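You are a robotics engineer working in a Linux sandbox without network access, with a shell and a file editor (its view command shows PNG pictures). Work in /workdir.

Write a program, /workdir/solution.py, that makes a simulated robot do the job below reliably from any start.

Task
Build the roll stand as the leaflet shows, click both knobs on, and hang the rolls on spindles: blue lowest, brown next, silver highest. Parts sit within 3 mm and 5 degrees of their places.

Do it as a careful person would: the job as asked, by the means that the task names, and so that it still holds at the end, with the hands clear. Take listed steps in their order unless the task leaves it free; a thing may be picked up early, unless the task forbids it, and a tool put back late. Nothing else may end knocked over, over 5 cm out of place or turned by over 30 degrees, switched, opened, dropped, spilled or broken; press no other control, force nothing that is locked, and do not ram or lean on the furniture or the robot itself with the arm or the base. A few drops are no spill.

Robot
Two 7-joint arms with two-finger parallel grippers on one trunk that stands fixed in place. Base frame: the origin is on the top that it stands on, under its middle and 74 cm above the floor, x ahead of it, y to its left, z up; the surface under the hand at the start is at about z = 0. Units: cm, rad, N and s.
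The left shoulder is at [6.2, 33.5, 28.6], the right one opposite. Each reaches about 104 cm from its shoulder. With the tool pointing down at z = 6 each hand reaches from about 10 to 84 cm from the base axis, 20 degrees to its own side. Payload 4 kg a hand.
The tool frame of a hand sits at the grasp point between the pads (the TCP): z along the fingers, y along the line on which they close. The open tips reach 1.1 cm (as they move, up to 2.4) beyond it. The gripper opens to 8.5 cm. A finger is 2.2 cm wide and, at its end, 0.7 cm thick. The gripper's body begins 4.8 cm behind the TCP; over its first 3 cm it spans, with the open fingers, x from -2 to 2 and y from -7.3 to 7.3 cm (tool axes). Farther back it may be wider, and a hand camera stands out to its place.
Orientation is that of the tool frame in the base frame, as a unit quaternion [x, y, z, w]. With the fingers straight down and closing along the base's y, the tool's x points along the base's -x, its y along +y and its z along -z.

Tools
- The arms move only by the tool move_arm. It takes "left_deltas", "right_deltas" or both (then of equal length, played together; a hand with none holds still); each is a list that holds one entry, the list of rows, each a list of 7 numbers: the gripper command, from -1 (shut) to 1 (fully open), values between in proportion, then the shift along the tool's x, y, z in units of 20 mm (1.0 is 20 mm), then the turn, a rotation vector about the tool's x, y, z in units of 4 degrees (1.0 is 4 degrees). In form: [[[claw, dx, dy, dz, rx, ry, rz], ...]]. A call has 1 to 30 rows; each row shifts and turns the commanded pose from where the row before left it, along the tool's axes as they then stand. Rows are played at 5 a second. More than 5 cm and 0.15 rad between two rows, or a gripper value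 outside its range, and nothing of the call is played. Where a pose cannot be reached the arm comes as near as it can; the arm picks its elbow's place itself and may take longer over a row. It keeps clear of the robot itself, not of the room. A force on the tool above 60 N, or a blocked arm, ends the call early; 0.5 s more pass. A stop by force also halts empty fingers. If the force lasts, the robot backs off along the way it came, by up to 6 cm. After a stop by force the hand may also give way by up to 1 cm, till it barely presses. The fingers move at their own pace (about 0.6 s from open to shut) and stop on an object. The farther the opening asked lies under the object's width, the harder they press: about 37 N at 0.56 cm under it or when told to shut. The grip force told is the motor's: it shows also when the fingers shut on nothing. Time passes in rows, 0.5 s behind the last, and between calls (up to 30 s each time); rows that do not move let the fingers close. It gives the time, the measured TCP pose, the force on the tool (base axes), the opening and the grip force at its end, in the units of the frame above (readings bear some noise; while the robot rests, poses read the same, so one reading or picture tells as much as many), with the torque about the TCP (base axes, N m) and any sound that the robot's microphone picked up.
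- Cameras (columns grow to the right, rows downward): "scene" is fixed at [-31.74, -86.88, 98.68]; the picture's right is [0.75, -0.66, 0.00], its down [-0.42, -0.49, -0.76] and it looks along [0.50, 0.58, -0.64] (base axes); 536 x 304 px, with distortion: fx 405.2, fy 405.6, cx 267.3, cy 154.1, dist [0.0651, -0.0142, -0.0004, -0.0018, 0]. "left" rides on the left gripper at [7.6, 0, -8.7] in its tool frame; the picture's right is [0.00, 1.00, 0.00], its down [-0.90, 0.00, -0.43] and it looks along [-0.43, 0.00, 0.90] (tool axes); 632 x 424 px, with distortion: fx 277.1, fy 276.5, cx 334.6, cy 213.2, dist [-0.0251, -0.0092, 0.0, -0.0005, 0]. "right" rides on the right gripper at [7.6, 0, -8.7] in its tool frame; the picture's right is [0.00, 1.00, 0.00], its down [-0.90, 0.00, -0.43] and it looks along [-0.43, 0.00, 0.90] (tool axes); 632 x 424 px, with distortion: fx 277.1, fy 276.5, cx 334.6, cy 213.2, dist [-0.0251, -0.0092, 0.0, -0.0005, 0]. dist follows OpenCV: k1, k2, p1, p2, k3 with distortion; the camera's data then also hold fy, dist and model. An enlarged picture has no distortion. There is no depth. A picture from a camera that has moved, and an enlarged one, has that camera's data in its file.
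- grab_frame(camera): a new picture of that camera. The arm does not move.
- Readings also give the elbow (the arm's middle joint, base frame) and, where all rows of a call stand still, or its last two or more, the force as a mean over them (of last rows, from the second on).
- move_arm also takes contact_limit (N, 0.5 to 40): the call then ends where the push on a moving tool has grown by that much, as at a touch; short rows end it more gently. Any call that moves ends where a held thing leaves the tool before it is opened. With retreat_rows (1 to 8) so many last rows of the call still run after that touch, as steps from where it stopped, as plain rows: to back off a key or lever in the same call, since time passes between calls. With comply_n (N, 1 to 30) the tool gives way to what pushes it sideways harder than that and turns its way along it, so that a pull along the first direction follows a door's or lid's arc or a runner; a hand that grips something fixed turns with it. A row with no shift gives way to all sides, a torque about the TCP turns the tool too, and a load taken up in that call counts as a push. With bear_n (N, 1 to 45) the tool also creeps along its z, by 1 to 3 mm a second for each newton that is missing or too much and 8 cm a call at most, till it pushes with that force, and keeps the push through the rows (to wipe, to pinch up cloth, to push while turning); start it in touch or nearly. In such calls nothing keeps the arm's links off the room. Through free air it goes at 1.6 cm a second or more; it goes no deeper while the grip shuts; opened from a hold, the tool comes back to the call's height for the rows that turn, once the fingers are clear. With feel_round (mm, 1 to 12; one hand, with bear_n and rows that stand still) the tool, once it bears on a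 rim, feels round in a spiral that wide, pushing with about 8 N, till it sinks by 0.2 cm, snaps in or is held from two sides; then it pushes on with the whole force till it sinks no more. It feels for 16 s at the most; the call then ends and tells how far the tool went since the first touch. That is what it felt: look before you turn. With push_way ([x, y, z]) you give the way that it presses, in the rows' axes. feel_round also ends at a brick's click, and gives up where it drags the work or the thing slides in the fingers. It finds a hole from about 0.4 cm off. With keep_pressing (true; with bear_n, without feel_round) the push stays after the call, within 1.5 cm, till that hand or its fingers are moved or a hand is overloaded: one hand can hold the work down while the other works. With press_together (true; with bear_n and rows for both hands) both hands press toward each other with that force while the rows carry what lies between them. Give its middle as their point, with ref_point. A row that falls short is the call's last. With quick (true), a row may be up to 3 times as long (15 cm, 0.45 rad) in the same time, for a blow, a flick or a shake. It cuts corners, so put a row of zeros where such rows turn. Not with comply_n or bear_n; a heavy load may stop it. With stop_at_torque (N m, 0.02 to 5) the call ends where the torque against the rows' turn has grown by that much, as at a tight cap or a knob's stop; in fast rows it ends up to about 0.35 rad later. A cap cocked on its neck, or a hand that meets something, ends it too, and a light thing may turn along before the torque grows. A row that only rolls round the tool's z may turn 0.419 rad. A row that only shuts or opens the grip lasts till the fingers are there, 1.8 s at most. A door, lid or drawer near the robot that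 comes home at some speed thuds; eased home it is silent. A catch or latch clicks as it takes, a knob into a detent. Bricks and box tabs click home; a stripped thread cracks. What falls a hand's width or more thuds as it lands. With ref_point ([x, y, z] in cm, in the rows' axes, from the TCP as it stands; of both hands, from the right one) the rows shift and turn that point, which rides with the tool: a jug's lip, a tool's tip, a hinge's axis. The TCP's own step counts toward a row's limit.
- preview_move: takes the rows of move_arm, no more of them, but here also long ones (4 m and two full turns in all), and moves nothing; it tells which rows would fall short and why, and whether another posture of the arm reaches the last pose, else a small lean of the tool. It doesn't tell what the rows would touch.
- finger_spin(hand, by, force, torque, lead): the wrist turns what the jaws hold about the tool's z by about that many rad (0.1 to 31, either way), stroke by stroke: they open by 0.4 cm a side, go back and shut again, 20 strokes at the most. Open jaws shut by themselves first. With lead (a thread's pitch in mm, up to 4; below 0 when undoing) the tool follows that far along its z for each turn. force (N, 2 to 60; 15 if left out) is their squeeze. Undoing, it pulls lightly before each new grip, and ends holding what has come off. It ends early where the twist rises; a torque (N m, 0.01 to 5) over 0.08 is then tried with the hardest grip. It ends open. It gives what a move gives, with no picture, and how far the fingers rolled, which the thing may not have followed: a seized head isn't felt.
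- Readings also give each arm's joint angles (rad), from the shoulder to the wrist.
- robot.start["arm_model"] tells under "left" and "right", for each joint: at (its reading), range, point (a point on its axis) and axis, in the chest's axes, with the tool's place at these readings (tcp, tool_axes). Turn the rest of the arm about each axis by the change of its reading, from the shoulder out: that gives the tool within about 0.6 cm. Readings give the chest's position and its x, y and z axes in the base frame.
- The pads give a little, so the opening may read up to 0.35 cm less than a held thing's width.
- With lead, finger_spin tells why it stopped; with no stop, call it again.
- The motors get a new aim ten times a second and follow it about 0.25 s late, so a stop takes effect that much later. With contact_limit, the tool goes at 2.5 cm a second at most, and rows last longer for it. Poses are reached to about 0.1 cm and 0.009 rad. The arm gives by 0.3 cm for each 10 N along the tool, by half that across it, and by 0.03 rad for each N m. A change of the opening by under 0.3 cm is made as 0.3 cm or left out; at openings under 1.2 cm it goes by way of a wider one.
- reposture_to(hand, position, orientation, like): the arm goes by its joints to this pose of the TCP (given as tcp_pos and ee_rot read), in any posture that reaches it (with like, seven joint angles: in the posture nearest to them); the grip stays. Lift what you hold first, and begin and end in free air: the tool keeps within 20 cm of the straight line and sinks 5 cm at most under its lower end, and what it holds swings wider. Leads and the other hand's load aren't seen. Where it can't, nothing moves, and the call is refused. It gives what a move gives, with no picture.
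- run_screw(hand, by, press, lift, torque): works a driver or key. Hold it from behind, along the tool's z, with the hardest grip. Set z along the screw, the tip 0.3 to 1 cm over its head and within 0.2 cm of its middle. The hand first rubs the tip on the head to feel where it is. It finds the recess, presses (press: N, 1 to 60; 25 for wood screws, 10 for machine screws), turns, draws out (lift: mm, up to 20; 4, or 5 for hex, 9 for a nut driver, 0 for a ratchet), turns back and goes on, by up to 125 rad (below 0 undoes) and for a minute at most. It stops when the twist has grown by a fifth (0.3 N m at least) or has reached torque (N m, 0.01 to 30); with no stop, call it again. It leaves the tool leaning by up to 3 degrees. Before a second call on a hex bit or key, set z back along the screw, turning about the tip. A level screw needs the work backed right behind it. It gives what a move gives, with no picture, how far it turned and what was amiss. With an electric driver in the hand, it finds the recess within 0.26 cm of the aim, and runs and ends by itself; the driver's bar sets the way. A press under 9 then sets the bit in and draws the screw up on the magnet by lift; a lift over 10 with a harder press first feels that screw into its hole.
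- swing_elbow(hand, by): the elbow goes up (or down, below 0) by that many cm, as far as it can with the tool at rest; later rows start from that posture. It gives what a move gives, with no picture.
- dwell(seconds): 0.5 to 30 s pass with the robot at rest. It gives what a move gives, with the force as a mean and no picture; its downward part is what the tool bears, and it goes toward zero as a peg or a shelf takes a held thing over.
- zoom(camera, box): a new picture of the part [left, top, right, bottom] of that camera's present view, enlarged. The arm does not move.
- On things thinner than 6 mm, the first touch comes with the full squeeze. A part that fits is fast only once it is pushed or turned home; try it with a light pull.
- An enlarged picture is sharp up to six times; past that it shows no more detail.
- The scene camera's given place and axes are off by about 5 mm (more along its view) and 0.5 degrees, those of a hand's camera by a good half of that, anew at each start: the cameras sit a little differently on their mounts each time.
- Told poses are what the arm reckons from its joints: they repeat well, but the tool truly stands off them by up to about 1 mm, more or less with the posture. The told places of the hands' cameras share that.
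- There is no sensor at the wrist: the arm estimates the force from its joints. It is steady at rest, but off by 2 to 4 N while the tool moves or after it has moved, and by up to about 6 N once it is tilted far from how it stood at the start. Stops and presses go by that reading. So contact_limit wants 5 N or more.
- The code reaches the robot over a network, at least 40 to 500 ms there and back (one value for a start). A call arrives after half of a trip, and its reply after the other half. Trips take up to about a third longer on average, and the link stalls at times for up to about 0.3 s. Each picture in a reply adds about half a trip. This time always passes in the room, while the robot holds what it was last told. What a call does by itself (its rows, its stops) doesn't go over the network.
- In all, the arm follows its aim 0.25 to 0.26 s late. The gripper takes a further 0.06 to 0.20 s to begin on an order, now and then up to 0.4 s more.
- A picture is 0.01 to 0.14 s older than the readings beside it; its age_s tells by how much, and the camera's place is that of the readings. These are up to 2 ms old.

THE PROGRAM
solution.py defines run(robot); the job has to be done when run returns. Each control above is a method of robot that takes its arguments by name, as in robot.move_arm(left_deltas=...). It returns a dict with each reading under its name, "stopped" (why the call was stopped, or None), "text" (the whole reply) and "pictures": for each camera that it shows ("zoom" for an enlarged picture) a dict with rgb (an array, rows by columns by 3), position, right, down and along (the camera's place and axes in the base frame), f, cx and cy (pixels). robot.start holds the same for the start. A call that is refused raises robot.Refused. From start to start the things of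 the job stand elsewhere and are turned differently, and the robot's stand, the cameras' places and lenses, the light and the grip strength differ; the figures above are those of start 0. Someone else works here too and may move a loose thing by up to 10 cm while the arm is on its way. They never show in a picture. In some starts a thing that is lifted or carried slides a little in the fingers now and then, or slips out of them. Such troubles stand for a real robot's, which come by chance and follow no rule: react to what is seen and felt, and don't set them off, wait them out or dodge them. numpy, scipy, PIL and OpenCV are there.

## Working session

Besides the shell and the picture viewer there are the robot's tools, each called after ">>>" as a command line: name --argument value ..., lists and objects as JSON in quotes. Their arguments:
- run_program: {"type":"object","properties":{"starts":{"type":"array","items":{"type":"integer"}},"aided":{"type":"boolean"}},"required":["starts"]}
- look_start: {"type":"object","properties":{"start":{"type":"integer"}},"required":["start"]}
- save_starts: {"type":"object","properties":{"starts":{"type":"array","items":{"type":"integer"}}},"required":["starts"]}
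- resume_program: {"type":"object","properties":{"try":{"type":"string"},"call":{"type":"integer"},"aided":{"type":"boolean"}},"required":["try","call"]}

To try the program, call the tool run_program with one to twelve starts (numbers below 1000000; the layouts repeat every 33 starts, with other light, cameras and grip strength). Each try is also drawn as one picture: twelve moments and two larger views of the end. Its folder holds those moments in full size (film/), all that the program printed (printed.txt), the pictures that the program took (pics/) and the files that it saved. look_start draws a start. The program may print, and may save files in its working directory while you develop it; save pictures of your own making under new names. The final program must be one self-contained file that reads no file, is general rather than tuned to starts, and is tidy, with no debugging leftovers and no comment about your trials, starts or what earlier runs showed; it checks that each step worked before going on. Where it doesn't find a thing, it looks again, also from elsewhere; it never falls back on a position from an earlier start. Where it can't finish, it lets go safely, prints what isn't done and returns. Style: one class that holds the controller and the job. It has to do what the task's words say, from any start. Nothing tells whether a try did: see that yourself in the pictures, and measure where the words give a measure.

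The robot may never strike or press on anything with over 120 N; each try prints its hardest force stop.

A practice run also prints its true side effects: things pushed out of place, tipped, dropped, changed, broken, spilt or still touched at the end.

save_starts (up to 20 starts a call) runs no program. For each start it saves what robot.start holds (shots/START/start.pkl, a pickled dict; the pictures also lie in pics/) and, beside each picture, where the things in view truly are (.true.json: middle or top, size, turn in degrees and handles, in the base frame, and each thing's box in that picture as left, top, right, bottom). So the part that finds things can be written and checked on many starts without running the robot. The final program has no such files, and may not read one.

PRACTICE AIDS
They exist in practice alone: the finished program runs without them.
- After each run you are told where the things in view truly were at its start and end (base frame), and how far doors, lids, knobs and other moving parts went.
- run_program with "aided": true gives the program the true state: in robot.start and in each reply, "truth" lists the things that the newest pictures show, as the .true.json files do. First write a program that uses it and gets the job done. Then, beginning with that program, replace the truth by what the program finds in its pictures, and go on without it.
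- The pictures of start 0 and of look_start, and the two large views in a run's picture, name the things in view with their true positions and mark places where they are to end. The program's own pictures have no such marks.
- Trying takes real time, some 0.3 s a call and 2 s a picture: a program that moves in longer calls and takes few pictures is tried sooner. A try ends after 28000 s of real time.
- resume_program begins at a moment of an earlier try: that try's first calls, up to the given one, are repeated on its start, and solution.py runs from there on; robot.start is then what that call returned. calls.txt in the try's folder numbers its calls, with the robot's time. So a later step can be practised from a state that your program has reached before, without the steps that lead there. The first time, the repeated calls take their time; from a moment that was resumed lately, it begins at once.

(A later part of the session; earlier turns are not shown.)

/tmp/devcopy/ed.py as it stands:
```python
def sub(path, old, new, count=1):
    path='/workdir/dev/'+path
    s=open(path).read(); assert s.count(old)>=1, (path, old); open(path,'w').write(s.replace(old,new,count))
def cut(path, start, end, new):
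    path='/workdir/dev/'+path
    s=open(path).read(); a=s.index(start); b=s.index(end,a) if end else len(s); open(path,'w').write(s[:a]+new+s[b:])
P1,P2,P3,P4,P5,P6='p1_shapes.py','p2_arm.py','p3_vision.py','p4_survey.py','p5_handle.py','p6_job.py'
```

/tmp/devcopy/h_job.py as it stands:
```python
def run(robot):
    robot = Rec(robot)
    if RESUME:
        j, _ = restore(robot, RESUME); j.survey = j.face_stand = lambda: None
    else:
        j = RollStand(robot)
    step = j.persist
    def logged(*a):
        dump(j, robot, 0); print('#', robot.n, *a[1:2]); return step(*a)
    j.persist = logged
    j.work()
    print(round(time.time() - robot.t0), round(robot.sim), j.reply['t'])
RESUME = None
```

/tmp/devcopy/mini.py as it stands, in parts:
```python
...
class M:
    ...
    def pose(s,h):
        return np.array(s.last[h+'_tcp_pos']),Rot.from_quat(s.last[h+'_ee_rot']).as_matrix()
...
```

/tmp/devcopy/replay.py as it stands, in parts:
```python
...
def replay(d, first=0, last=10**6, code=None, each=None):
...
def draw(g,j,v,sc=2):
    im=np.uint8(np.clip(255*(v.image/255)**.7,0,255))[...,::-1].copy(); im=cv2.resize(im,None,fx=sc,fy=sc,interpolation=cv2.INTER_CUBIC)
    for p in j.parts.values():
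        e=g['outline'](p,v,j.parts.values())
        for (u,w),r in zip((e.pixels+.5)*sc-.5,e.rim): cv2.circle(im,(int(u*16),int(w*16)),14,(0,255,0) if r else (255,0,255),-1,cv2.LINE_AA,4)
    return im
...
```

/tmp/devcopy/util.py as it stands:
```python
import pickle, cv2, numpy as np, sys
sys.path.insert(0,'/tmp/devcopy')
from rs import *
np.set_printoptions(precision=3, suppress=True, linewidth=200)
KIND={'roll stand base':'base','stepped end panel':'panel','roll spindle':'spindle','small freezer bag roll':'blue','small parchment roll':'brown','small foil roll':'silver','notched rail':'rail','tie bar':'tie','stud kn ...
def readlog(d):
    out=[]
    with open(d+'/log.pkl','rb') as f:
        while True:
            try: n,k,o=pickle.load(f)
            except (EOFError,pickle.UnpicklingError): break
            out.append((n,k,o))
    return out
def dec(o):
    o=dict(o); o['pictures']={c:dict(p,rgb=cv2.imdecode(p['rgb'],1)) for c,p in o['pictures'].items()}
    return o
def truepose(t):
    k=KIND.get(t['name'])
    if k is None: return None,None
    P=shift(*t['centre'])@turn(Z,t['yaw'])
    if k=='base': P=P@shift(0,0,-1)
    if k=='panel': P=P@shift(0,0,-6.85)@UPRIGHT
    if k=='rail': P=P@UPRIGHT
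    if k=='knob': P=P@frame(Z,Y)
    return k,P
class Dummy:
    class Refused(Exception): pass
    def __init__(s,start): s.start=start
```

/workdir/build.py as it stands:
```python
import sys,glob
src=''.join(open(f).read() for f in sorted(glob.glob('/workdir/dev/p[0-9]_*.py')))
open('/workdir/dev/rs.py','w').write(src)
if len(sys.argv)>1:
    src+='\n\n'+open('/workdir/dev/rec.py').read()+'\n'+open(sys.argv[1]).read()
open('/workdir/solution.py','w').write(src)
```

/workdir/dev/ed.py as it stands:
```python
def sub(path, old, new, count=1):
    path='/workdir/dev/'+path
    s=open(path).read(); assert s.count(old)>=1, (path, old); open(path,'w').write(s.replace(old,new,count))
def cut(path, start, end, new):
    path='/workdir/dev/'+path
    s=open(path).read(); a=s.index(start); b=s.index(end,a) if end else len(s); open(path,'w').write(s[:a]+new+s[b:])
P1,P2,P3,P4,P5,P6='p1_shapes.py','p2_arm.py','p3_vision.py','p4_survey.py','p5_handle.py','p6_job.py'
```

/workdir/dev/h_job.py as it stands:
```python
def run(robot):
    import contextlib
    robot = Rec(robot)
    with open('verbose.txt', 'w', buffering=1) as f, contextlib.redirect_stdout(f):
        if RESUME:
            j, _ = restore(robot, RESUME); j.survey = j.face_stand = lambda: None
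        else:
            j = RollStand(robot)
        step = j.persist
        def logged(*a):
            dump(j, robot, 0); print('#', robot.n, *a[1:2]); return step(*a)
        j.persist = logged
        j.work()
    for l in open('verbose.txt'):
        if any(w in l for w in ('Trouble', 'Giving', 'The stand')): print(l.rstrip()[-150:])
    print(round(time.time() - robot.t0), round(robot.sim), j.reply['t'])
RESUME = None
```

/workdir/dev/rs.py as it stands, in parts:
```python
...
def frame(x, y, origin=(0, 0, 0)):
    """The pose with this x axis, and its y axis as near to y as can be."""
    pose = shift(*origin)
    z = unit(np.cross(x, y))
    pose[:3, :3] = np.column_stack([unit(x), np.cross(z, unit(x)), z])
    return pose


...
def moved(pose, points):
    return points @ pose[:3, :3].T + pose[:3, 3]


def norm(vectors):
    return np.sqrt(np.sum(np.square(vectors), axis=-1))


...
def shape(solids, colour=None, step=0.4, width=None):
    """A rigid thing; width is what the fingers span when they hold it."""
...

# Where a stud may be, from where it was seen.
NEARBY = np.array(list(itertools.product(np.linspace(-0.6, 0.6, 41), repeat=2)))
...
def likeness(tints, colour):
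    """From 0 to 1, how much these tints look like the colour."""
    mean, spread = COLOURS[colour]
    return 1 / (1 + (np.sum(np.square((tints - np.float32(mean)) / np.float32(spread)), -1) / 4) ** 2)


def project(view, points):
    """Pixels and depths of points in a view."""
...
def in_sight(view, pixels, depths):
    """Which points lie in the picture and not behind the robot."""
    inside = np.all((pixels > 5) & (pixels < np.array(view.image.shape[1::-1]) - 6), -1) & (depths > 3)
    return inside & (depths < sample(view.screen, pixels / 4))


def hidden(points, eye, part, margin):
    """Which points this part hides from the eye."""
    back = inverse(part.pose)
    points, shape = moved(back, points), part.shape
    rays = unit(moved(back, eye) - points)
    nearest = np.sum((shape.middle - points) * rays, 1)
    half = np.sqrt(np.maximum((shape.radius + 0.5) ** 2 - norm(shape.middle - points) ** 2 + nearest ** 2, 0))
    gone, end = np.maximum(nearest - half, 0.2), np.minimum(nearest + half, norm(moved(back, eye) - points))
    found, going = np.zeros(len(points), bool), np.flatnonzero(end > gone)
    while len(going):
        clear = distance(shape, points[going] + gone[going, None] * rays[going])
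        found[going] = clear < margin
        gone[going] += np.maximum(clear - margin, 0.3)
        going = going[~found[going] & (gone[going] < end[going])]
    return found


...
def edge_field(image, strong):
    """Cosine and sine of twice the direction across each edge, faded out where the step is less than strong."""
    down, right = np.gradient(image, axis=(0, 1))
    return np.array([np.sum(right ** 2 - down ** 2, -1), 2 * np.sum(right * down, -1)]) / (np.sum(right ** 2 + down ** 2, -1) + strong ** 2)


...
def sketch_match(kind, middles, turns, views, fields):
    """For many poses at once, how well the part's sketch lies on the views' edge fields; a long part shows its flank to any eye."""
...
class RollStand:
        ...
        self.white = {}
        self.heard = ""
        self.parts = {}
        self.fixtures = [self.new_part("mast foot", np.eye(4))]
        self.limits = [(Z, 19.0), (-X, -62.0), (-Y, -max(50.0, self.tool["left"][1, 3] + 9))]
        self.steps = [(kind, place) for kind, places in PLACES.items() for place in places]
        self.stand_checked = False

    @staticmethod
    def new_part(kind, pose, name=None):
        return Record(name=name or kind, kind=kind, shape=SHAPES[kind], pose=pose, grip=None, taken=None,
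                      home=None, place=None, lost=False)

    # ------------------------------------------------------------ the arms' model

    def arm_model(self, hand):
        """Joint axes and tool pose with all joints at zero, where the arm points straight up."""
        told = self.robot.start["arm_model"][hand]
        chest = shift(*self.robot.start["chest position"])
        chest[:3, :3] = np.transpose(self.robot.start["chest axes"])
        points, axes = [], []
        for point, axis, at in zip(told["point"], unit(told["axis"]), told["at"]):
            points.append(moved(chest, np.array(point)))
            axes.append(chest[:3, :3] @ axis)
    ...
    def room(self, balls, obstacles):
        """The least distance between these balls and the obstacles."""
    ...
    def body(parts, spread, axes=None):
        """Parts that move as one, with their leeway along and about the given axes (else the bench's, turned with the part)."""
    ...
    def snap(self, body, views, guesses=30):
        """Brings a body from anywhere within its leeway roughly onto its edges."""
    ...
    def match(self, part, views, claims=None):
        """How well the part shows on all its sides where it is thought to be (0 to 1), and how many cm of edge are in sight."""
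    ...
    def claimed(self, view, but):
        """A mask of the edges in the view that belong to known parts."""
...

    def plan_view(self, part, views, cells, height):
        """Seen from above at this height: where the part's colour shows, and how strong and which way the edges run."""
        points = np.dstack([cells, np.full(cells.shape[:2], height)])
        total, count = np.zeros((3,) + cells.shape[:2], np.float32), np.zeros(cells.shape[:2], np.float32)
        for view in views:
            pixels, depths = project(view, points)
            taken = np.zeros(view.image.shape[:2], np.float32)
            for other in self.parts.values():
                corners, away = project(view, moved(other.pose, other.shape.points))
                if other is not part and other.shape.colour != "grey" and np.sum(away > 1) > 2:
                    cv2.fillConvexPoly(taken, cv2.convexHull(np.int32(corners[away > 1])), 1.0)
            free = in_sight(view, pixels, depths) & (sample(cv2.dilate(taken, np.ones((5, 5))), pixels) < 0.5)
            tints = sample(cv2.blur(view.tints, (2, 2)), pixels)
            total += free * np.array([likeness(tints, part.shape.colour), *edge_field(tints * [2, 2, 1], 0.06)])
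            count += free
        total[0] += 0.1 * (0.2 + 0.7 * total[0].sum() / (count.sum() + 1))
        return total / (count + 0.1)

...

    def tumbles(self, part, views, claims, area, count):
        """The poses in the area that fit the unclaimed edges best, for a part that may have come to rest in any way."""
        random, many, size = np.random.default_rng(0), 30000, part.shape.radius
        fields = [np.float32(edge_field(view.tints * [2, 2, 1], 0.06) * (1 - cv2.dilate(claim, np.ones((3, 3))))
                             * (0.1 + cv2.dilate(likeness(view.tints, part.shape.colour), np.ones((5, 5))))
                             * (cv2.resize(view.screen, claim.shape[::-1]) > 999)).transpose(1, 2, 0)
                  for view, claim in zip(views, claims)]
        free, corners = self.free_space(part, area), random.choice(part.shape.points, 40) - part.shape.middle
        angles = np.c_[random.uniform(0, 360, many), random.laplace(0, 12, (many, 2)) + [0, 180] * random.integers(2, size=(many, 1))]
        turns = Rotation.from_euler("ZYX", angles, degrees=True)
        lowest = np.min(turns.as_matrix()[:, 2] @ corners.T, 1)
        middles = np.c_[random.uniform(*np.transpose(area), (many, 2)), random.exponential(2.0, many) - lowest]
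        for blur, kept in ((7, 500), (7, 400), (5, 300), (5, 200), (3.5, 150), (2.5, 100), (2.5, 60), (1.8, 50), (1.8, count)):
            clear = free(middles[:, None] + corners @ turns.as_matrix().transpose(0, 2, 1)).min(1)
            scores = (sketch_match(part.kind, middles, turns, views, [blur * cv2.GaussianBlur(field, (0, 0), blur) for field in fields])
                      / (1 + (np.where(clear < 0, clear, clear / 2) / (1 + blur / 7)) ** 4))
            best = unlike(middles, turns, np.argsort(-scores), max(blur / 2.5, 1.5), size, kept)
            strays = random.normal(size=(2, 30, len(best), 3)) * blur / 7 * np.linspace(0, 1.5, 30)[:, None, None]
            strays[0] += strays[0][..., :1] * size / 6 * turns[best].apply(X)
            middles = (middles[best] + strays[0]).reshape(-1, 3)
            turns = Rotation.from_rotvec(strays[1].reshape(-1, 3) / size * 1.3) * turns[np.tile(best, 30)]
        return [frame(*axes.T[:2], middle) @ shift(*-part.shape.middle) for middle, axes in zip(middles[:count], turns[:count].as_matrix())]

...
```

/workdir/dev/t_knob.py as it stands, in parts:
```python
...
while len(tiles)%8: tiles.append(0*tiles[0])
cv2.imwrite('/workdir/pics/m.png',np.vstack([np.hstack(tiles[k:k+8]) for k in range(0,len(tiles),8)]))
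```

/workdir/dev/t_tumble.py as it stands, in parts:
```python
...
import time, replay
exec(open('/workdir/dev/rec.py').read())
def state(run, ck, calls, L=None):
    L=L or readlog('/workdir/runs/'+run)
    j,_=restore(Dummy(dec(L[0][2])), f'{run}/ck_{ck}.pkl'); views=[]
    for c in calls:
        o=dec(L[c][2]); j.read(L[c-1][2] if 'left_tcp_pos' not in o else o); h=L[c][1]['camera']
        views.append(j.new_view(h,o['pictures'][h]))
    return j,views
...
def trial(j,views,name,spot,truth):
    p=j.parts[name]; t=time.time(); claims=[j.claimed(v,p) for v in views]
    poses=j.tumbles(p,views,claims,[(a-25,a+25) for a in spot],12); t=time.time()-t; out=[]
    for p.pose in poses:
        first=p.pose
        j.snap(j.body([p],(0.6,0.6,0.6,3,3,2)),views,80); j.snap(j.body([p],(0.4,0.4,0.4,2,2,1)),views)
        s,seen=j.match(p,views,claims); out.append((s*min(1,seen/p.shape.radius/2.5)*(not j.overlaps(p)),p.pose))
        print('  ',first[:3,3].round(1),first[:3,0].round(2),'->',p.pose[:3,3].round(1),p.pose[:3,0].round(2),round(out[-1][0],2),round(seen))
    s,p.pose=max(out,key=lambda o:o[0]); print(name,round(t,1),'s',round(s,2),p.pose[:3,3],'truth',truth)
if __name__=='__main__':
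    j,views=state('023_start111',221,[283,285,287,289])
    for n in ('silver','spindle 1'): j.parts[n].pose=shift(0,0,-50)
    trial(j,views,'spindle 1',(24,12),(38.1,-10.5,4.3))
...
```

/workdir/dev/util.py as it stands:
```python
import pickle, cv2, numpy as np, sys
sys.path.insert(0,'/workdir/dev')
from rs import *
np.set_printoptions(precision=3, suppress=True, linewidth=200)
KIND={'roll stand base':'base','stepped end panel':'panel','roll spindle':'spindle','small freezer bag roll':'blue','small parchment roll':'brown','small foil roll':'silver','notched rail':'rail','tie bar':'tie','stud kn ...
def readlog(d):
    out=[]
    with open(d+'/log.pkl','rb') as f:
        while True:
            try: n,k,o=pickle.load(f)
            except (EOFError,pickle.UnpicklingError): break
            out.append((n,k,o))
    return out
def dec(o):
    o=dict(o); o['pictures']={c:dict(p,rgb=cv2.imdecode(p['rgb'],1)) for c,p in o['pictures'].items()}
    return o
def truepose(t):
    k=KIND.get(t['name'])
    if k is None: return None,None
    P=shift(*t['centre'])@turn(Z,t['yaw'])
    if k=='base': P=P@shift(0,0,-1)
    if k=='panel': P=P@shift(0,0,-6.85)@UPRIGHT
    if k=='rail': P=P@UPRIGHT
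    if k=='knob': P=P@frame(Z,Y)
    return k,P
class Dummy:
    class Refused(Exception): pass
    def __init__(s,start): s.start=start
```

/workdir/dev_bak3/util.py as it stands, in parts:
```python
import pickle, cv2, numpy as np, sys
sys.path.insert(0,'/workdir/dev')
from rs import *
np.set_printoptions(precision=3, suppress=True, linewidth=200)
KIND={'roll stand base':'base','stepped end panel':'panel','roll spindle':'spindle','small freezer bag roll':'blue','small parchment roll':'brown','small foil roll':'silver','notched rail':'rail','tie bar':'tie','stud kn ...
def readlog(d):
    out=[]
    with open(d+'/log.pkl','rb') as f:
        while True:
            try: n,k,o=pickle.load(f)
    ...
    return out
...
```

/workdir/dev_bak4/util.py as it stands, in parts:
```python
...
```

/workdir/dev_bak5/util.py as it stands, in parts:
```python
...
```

```bash
cd /workdir/dev && cat > /tmp/t.py <<'E'
import sys; sys.path.insert(0,'/workdir/dev')
from t_tumble import *
j,views=state('023_start111',221,[283,285,287,289])
j.parts['spindle 1'].pose=frame([-0.14,0.97,0.18],X,[38.08,-10.53,4.36]); p=j.parts['silver']
claims=[j.claimed(v,p) for v in views]
poses=j.tumbles(p,views,claims,[(18,23),(10,16)],5)
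fields = [np.float32(edge_field(view.tints * [2, 2, 1], 0.06) * (1 - cv2.dilate(claim, np.ones((3, 3))))
                             * (0.1 + cv2.dilate(likeness(view.tints, p.shape.colour), np.ones((5, 5))))
                             * (cv2.resize(view.screen, claim.shape[::-1]) > 999)).transpose(1, 2, 0)
                  for view, claim in zip(views, claims)]
def sc(P): return [round(float(sketch_match('silver',P[None,:3,3],Rotation.from_matrix(P[None,:3,:3]),views,[b*cv2.GaussianBlur(f,(0,0),b) for f in fields])[0]),2) for b in (7,3.5,1.8)]
for p.pose in poses:
    a=sc(p.pose); j.snap(j.body([p],(0.6,0.6,0.6,3,3,2)),views,80); print(a,p.pose[:3,3],p.pose[:3,0],j.match(p,views,claims),sc(p.pose))
print(sc(frame([-0.78,-0.22,-0.59],Y,[3.5,7.3,7.2])))
p.pose=poses[0]
ims=[np.hstack([cv2.resize(replay.draw(globals(),j,v),None,fx=.5,fy=.5,interpolation=cv2.INTER_AREA),np.uint8(np.dstack([255*np.clip(norm(cv2.GaussianBlur(f,(0,0),1.5))*1.5,0,1)]*3))]) for v,f in zip(views,fields)]
cv2.imwrite('/workdir/pics/m.png',np.vstack(ims[::3]+ims[2:3]))
E
python3 /tmp/t.py
```

```text
[0.6, 0.53, 0.45] [20.65 13.1   8.68] [-0.2  -0.83 -0.52] (np.float64(0.2933909298638782), np.float64(161.08000000000004)) [0.6, 0.48, 0.37]
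[0.55, 0.5, 0.44] [20.39 14.11  8.32] [0.26 0.74 0.62] (np.float64(0.13959291319700015), np.float64(157.60000000000002)) [0.56, 0.48, 0.39]
[0.55, 0.5, 0.44] [20.6  13.12  8.55] [0.21 0.83 0.52] (np.float64(0.2840910469860369), np.float64(160.4)) [0.6, 0.48, 0.38]
[0.59, 0.52, 0.44] [20.7  12.93  8.81] [-0.19 -0.85 -0.49] (np.float64(0.19256754668757167), np.float64(159.60000000000002)) [0.6, 0.47, 0.36]
[0.6, 0.53, 0.44] [20.38 12.78  9.52] [-0.22 -0.86 -0.46] (np.float64(0.1545912098111398), np.float64(152.28)) [0.6, 0.46, 0.33]
[0.64, 0.61, 0.56]
```

View /workdir/pics/m.png

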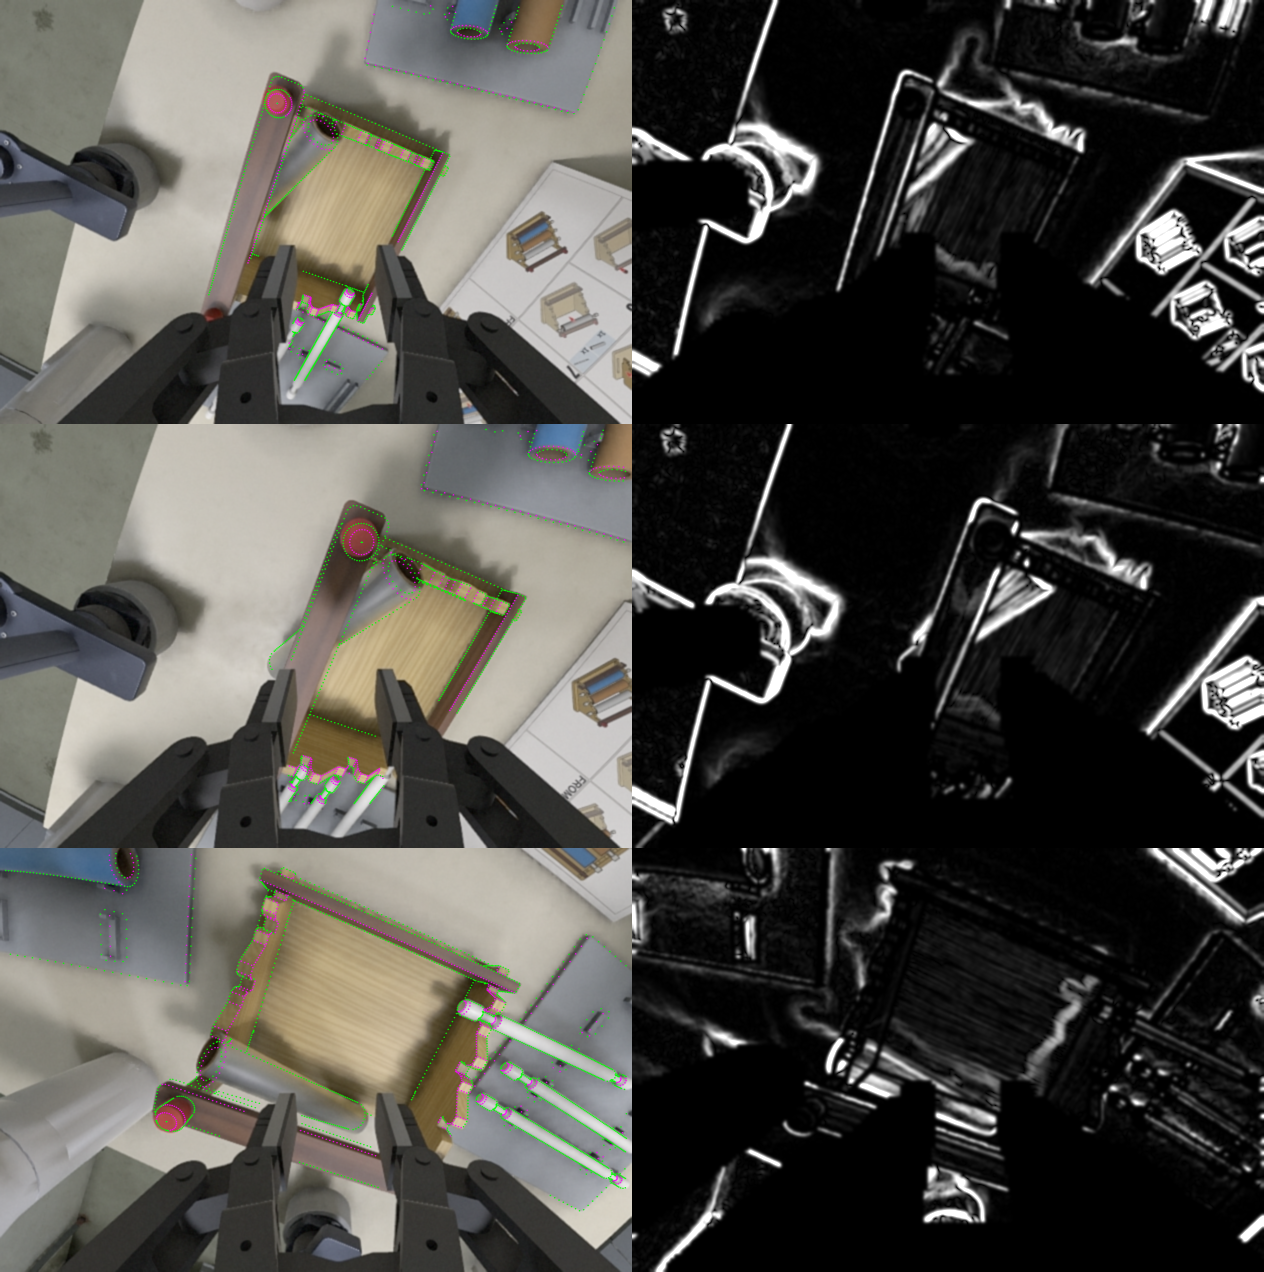

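```bash
cd /workdir/dev && cat > /tmp/e1.py <<'E'
import sys; sys.path.insert(0,'/workdir/dev')
from ed import *
cut(P3,'''    def tumbles(self''','''        free, corners''','''    def stray_edges(self, part, view, claim):
        """The view's edge field near the part's colour, without what belongs to known parts or the robot."""
        known = np.maximum(claim, cv2.resize(view.screen, claim.shape[::-1]) < 999)
        for fixture in self.fixtures:
            self.blot(known, view, fixture)
        weight = (1 - cv2.dilate(known, np.ones((5, 5)))) * (0.1 + cv2.dilate(likeness(view.tints, part.shape.colour), np.ones((5, 5))))
        return np.float32(edge_field(view.tints * [2, 2, 1], 0.06) * weight).transpose(1, 2, 0)

    def tumbles(self, part, views, claims, area, count):
        """The poses in the area that fit the stray edges best, for a part that may have come to rest in any way."""
        random, many, size = np.random.default_rng(0), 30000, part.shape.radius
        fields = [self.stray_edges(part, view, claim) for view, claim in zip(views, claims)]
''')
sub(P3,"max(blur / 2.5, 1.5), size, kept)","2 + size / 4, size, kept)")
sub(P3,'''                corners, away = project(view, moved(other.pose, other.shape.points))
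                if other is not part and other.shape.colour != "grey" and np.sum(away > 1) > 2:
                    cv2.fillConvexPoly(taken, cv2.convexHull(np.int32(corners[away > 1])), 1.0)
''','''                if other is not part and other.shape.colour != "grey":
                    self.blot(taken, view, other)
''')
sub(P3,'''    def plan_view(self''','''    @staticmethod
    def blot(mask, view, part):
        """Fills in the mask where the part lies in the view."""
        corners, away = project(view, moved(part.pose, part.shape.points))
        if np.sum(away > 1) > 2:
            cv2.fillConvexPoly(mask, cv2.convexHull(np.int32(corners[away > 1])), 1.0)

    def plan_view(self''')
E
python3 /tmp/e1.py && cd .. && python3 build.py dev/h_job.py && cd dev && python3 t_tumble.py
```

```text
   [37.8 -9.9  5.4] [-0.14  0.98  0.15] -> [ 38.1 -10.5   4.4] [-0.14  0.97  0.18] 0.42 211
   [ 38.6 -15.5   3.4] [-0.11  0.98  0.18] -> [ 38.8 -15.7   3.3] [-0.14  0.97  0.19] 0.26 191
   [52.4 18.9  2.7] [-0.   -1.    0.04] -> [53.9 18.8  1.1] [ 0.02 -1.   -0.01] 0.16 143
   [ 38.2 -15.5   7. ] [-0.1   0.99 -0.08] -> [ 38.9 -16.6   4.4] [-0.13  0.99 -0.01] 0.18 183
   [37.  -3.8  5.4] [ 0.18 -0.98 -0.1 ] -> [37.2 -4.6  5.4] [ 0.14 -0.98 -0.17] 0.19 222
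   [ 38.7 -11.    7. ] [ 0.23 -0.93  0.3 ] -> [ 38.9 -11.6   7.4] [ 0.23 -0.93  0.28] 0.14 134
   [36.  -2.7  8.1] [-0.24  0.79  0.56] -> [36.3 -2.5  7.4] [-0.25  0.83  0.49] 0.14 211
   [ 38.5 -12.5   2. ] [ 0.12 -0.99  0.  ] -> [ 38.1 -10.7   4.4] [ 0.14 -0.98 -0.16] 0.4 206
   [50.8 10.8  5.4] [-0.09 -0.96  0.27] -> [51.4 10.2  5. ] [-0.09 -0.97  0.21] 0.15 160
   [37.7 -6.6  5.1] [ 0.13 -0.99  0.11] -> [37.6 -7.   5. ] [ 0.14 -0.98 -0.12] 0.24 211
   [51.6 11.5  4.2] [ 0.08 -0.99 -0.06] -> [52.1 12.   3.5] [ 0.06 -1.   -0.06] 0.13 165
   [36.4  1.   9. ] [ 0.12 -0.89 -0.44] -> [36.4  1.2  7. ] [ 0.14 -0.96 -0.25] 0.13 223
spindle 1 4.6 s 0.42 [ 38.08 -10.52   4.36] truth (38.1, -10.5, 4.3)
   [50.1 25.2 11.6] [ 0.46 -0.66 -0.59] -> [49.9 24.6 11.9] [ 0.45 -0.61 -0.66] 0.11 80
   [49.7 23.2  7.4] [-0.19 -0.93  0.33] -> [50.2 23.3  7.3] [-0.21 -0.93  0.31] 0.14 128
   [51.  22.8  6. ] [ 0.1  -0.99 -0.07] -> [51.6 23.   5.5] [ 0.05 -1.   -0.03] 0.16 107
   [22.1 13.   9.2] [-0.1  -0.74 -0.66] -> [21.4 13.3  8.1] [-0.12 -0.81 -0.57] 0.15 167
   [47.4 23.2 10.7] [ 0.49 -0.55 -0.68] -> [47.4 22.9 11. ] [ 0.51 -0.54 -0.66] 0.12 121
   [49.8 21.6  8.4] [ 0.33 -0.87 -0.36] -> [50.2 21.9  7.3] [ 0.33 -0.85 -0.41] 0.16 121
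   [20.9 13.1  8.6] [0.12 0.93 0.34] -> [20.4 13.1  8.1] [0.06 0.96 0.28] 0.11 127
   [51.1 28.1  5.3] [-0.23  0.97 -0.04] -> [51.6 28.5  4.7] [-0.22  0.97  0.05] 0.08 84
   [19.3 13.8  5.8] [ 0.03 -0.99 -0.15] -> [19.1 13.7  6. ] [ 0.03 -0.99 -0.13] 0.1 103
   [23.2 15.6  7.1] [-0.07  0.88 -0.46] -> [23.7 15.5  7.4] [-0.09  0.91 -0.41] 0.06 143
   [52.2 21.9 10.2] [ 0.3  -0.94 -0.16] -> [53.7 22.3  9.9] [ 0.29 -0.92 -0.25] 0.24 81
   [19.7 14.8  6.8] [-0.18  0.97 -0.15] -> [19.3 15.2  6.6] [-0.14  0.99 -0.06] 0.1 117
silver 3.6 s 0.24 [53.66 22.34  9.94] truth (20.6, 13, 8.7)
   [26.6 -2.4  3.1] [ 0.89 -0.31  0.33] -> [26.6 -2.5  2.9] [ 0.91 -0.31  0.27] 0.3 16
   [26.6 -2.2  4.5] [ 0.34  0.76 -0.55] -> [26.6 -2.3  3.3] [ 0.36  0.81 -0.46] 0.32 17
   [50.8 -9.2 10.4] [-0.57  0.4   0.72] -> [51.4 -9.2 10.7] [-0.6   0.41  0.69] 0.09 9
   [27.5 -1.9  3.5] [ 0.23 -0.16 -0.96] -> [26.7 -2.5  3.3] [ 0.16 -0.21 -0.96] 0.27 16
   [26.6 -3.4  0.2] [ 0.06  0.95 -0.29] -> [26.6 -3.4  0.2] [ 0.06  0.95 -0.29] 0.0 0
   [26.7 -2.9  1.3] [ 0.83 -0.34 -0.43] -> [26.1 -2.8  0.8] [ 0.82 -0.34 -0.45] 0.0 0
   [26.5 -1.8  5.6] [-0.91  0.27  0.33] -> [26.9 -1.7  6. ] [-0.88  0.29  0.38] 0.18 16
   [51.1  6.7  9.3] [-0.74  0.01  0.68] -> [51.2  6.7  9.3] [-0.74  0.    0.68] 0.06 10
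   [49.9  6.8  9. ] [-0.06  0.79  0.61] -> [50.5  6.8  8.5] [-0.08  0.83  0.55] 0.12 14
   [49.5  5.8  7.2] [-0.57  0.42 -0.7 ] -> [49.8  5.5  8.5] [-0.63  0.39 -0.67] 0.07 16
   [49.7  4.4  8. ] [-0.31 -0.06  0.95] -> [49.5  4.6  8.2] [-0.29 -0.11  0.95] 0.08 22
   [49.1  5.5  8.9] [-0.58 -0.75  0.33] -> [48.7  4.9  8.9] [-0.57 -0.77  0.29] 0.1 24
knob 2 2.1 s 0.32 [26.63 -2.27  3.28] truth (26.6, -2.3, 3)
```

```bash
cd /workdir/dev && cat > /tmp/e1.py <<'E'
import sys; sys.path.insert(0,'/workdir/dev')
from ed import *
cut(P3,'''    def stray_edges(self''','''        return np.float32(edge_field''','''    def stray_edges(self, part, view, claim):
        """The view's edge field near the part's colour, without what belongs to known parts, the robot or the room."""
        bench = BENCH[np.all([BENCH @ normal >= offset for normal, offset in self.limits], 0)]
        known = np.max([claim, cv2.resize(view.screen, claim.shape[::-1]) < 999, 0.8 - 0.8 * hull(view, bench)]
                       + [hull(view, fixture.shape.points) for fixture in self.fixtures], 0)
        weight = (1 - cv2.dilate(known, np.ones((5, 5)))) * (0.1 + cv2.dilate(likeness(view.tints, part.shape.colour), np.ones((5, 5))))
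''')
cut(P3,'''    @staticmethod
    def blot''','''    def plan_view(self''','')
cut(P3,'''            taken = np.zeros(view.image.shape[:2], np.float32)''','''            free = in_sight(view, pixels''','''            taken = np.max([hull(view, moved(other.pose, other.shape.points)) for other in self.parts.values()
                            if other is not part and other.shape.colour != "grey"] + [hull(view, np.zeros((0, 3)))], 0)
''')
sub(P1,'''def hidden(points''','''def hull(view, points):
    """A mask of what these points span in the view."""
    mask, (pixels, depths) = np.zeros(view.image.shape[:2], np.float32), project(view, points)
    if np.sum(depths > 1) > 2:
        cv2.fillConvexPoly(mask, cv2.convexHull(np.int32(pixels[depths > 1])), 1.0)
    return mask


def hidden(points''')
sub(P1,'''# Where a stud may be''','''BENCH = np.array(list(itertools.product(np.arange(-2, 70, 1.5), np.arange(-75, 75, 1.5), [0.0])))

# Where a stud may be''')
E
python3 /tmp/e1.py && cd .. && python3 build.py dev/h_job.py && cd dev && sed -i 's/j.snap(j.body(\[p\],(0.6,0.6,0.6,3,3,2)),views,80); j.snap(j.body(\[p\],(0.4,0.4,0.4,2,2,1)),views)/j.snap(j.body([p],(1,1,1,6,6,4)),views,80); j.snap(j.body([p],(0.6,0.6,0.6,3,3,2)),views,80)/' t_tumble.py && time python3 t_tumble.py | cut -c1-120
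```

```text
   [ 38.8 -15.2   4.1] [-0.14  0.98  0.17] -> [ 38.7 -14.5   3.6] [-0.14  0.97  0.18] 0.27 192
   [ 38.  -10.1   4.3] [-0.14  0.96  0.24] -> [ 38.1 -10.5   4.4] [-0.14  0.97  0.18] 0.41 212
   [ 39.7 -21.4   3.9] [ 0.13 -0.99  0.11] -> [ 39.6 -21.8   3.2] [ 0.14 -0.99 -0.1 ] 0.17 149
   [37.8 -6.2  4.9] [ 0.12 -0.99 -0.08] -> [37.5 -6.1  5.1] [ 0.14 -0.98 -0.17] 0.24 221
   [ 38.4 -10.2   7. ] [ 0.07 -0.9  -0.43] -> [ 38.1 -10.1   4.6] [ 0.14 -0.97 -0.22] 0.31 214
   [ 40.2 -22.7   2.4] [-0.17  0.97  0.16] -> [ 40.  -23.8   2.4] [-0.14  0.98  0.13] 0.18 132
   [ 37.9 -11.6   5.6] [-0.09  0.99 -0.09] -> [ 38.1 -10.5   4.3] [-0.14  0.97  0.18] 0.41 212
   [ 38.6 -11.    7.2] [ 0.21 -0.91  0.35] -> [ 38.8 -12.    6.5] [ 0.22 -0.95  0.21] 0.15 144
   [35.8 -2.3  8.5] [-0.24  0.77  0.59] -> [36.8 -2.9  6.2] [-0.19  0.9   0.4 ] 0.11 212
   [ 38.7 -18.9   3.1] [-0.04  1.    0.07] -> [ 39.1 -17.7   2.9] [-0.14  0.97  0.19] 0.23 172
   [ 37.1 -10.3   8.4] [ 0.02  0.86 -0.51] -> [ 36.7 -11.5   8.4] [ 0.04  0.94 -0.35] 0.14 138
   [36.8 -2.5  6.2] [ 0.13 -0.91 -0.39] -> [36.9 -2.   5.9] [ 0.14 -0.97 -0.18] 0.17 220
spindle 1 4.6 s 0.41 [ 38.07 -10.49   4.35] truth (38.1, -10.5, 4.3)
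   [22.1 13.1  9.2] [-0.1  -0.74 -0.66] -> [20.7 13.1  8.7] [-0.2  -0.83 -0.52] 0.3 161
   [19.8 11.3  6.1] [-0.26 -0.86 -0.44] -> [20.2 11.4  7.5] [-0.2  -0.83 -0.52] 0.17 149
   [23.8 11.6 11.4] [-0.08  0.9   0.43] -> [21.9 11.  11.4] [-0.08  0.91  0.4 ] 0.1 122
   [20.3 13.3  7.9] [0.08 0.96 0.27] -> [19.1 11.6  9.2] [0.05 0.96 0.29] 0.11 80
   [19.7 14.7  7.1] [-0.18  0.98 -0.1 ] -> [18.  12.4  8. ] [-0.13  0.99  0.07] 0.12 72
   [23.  10.6  8.3] [0.05 0.99 0.12] -> [21.2 11.4  9.4] [0.04 0.95 0.32] 0.11 128
   [22.6 15.1  6. ] [0.18 0.95 0.25] -> [22.9 15.1  4.5] [0.21 0.84 0.51] 0.0 144
   [22.9 10.6 15. ] [-0.02  1.   -0.01] -> [22.6 10.6 13.1] [-0.11  0.99  0.1 ] 0.1 100
   [22.4 15.   9.6] [-0.07 -0.89 -0.45] -> [21.5 14.6 10.4] [-0.15 -0.89 -0.43] 0.13 162
   [23.1 10.8  8.8] [ 0.    0.95 -0.3 ] -> [20.9 11.6  7.7] [ 0.05  0.94 -0.35] 0.08 88
   [24.  16.3  9.3] [ 0.01  0.97 -0.24] -> [24.5 16.3  8.7] [-0.05  0.99 -0.13] 0.07 169
   [22.1 14.4  5.4] [-0.06 -0.99  0.09] -> [21.5 14.4  4.2] [-0.06 -0.99  0.16] 0.08 117
silver 3.6 s 0.3 [20.65 13.09  8.66] truth (20.6, 13, 8.7)
   [26.6 -2.4  2.8] [-0.83  0.41 -0.37] -> [26.6 -2.4  3.3] [-0.92  0.36 -0.15] 0.29 18
   [26.7 -2.1  4.1] [-0.65  0.27  0.71] -> [26.7 -2.4  3.2] [-0.76  0.31  0.57] 0.27 17
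   [26.7  0.6 13.3] [-0.45 -0.2  -0.87] -> [26.1  0.5 12.8] [-0.43 -0.29 -0.86] 0.14 18
   [26.5 -3.1  0.9] [-0.61  0.13 -0.78] -> [26.7 -2.2  0.8] [-0.62  0.13 -0.77] 0.0 2
   [27.  -1.4  2.8] [-0.01 -0.16 -0.99] -> [26.9 -1.6  2.8] [ 0.08 -0.02 -1.  ] 0.0 20
   [26.6 -1.8  5.1] [-0.67 -0.03 -0.74] -> [26.7 -2.4  3.4] [-0.67 -0.03 -0.74] 0.26 16
   [26.6 -3.4 -0.2] [-0.82  0.15  0.54] -> [26.6 -3.4 -0.2] [-0.82  0.15  0.54] 0.0 0
   [26.8 -3.   1.9] [-0.7   0.25  0.67] -> [26.7 -2.7  2.3] [-0.8   0.27  0.53] 0.0 14
   [26.7 -3.8  3. ] [0.   0.4  0.92] -> [26.6 -2.8  2.5] [0.01 0.44 0.9 ] 0.0 11
   [26.5 -0.1 11.2] [ 0.56 -0.29 -0.78] -> [26.2  0.3 11.7] [ 0.51 -0.33 -0.8 ] 0.11 19
   [ 38.2 -10.5   7.2] [-0.06 -0.53 -0.85] -> [ 39.  -10.9   8. ] [-0.11 -0.48 -0.87] 0.08 11
   [26.6  0.2 12.1] [-0.07 -0.88  0.47] -> [26.4  0.4 12. ] [-0.09 -0.94  0.34] 0.13 13
knob 2 1.8 s 0.29 [26.59 -2.38  3.25] truth (26.6, -2.3, 3)
real	0m15.372s
user	0m17.362s
sys	0m0.370s
```

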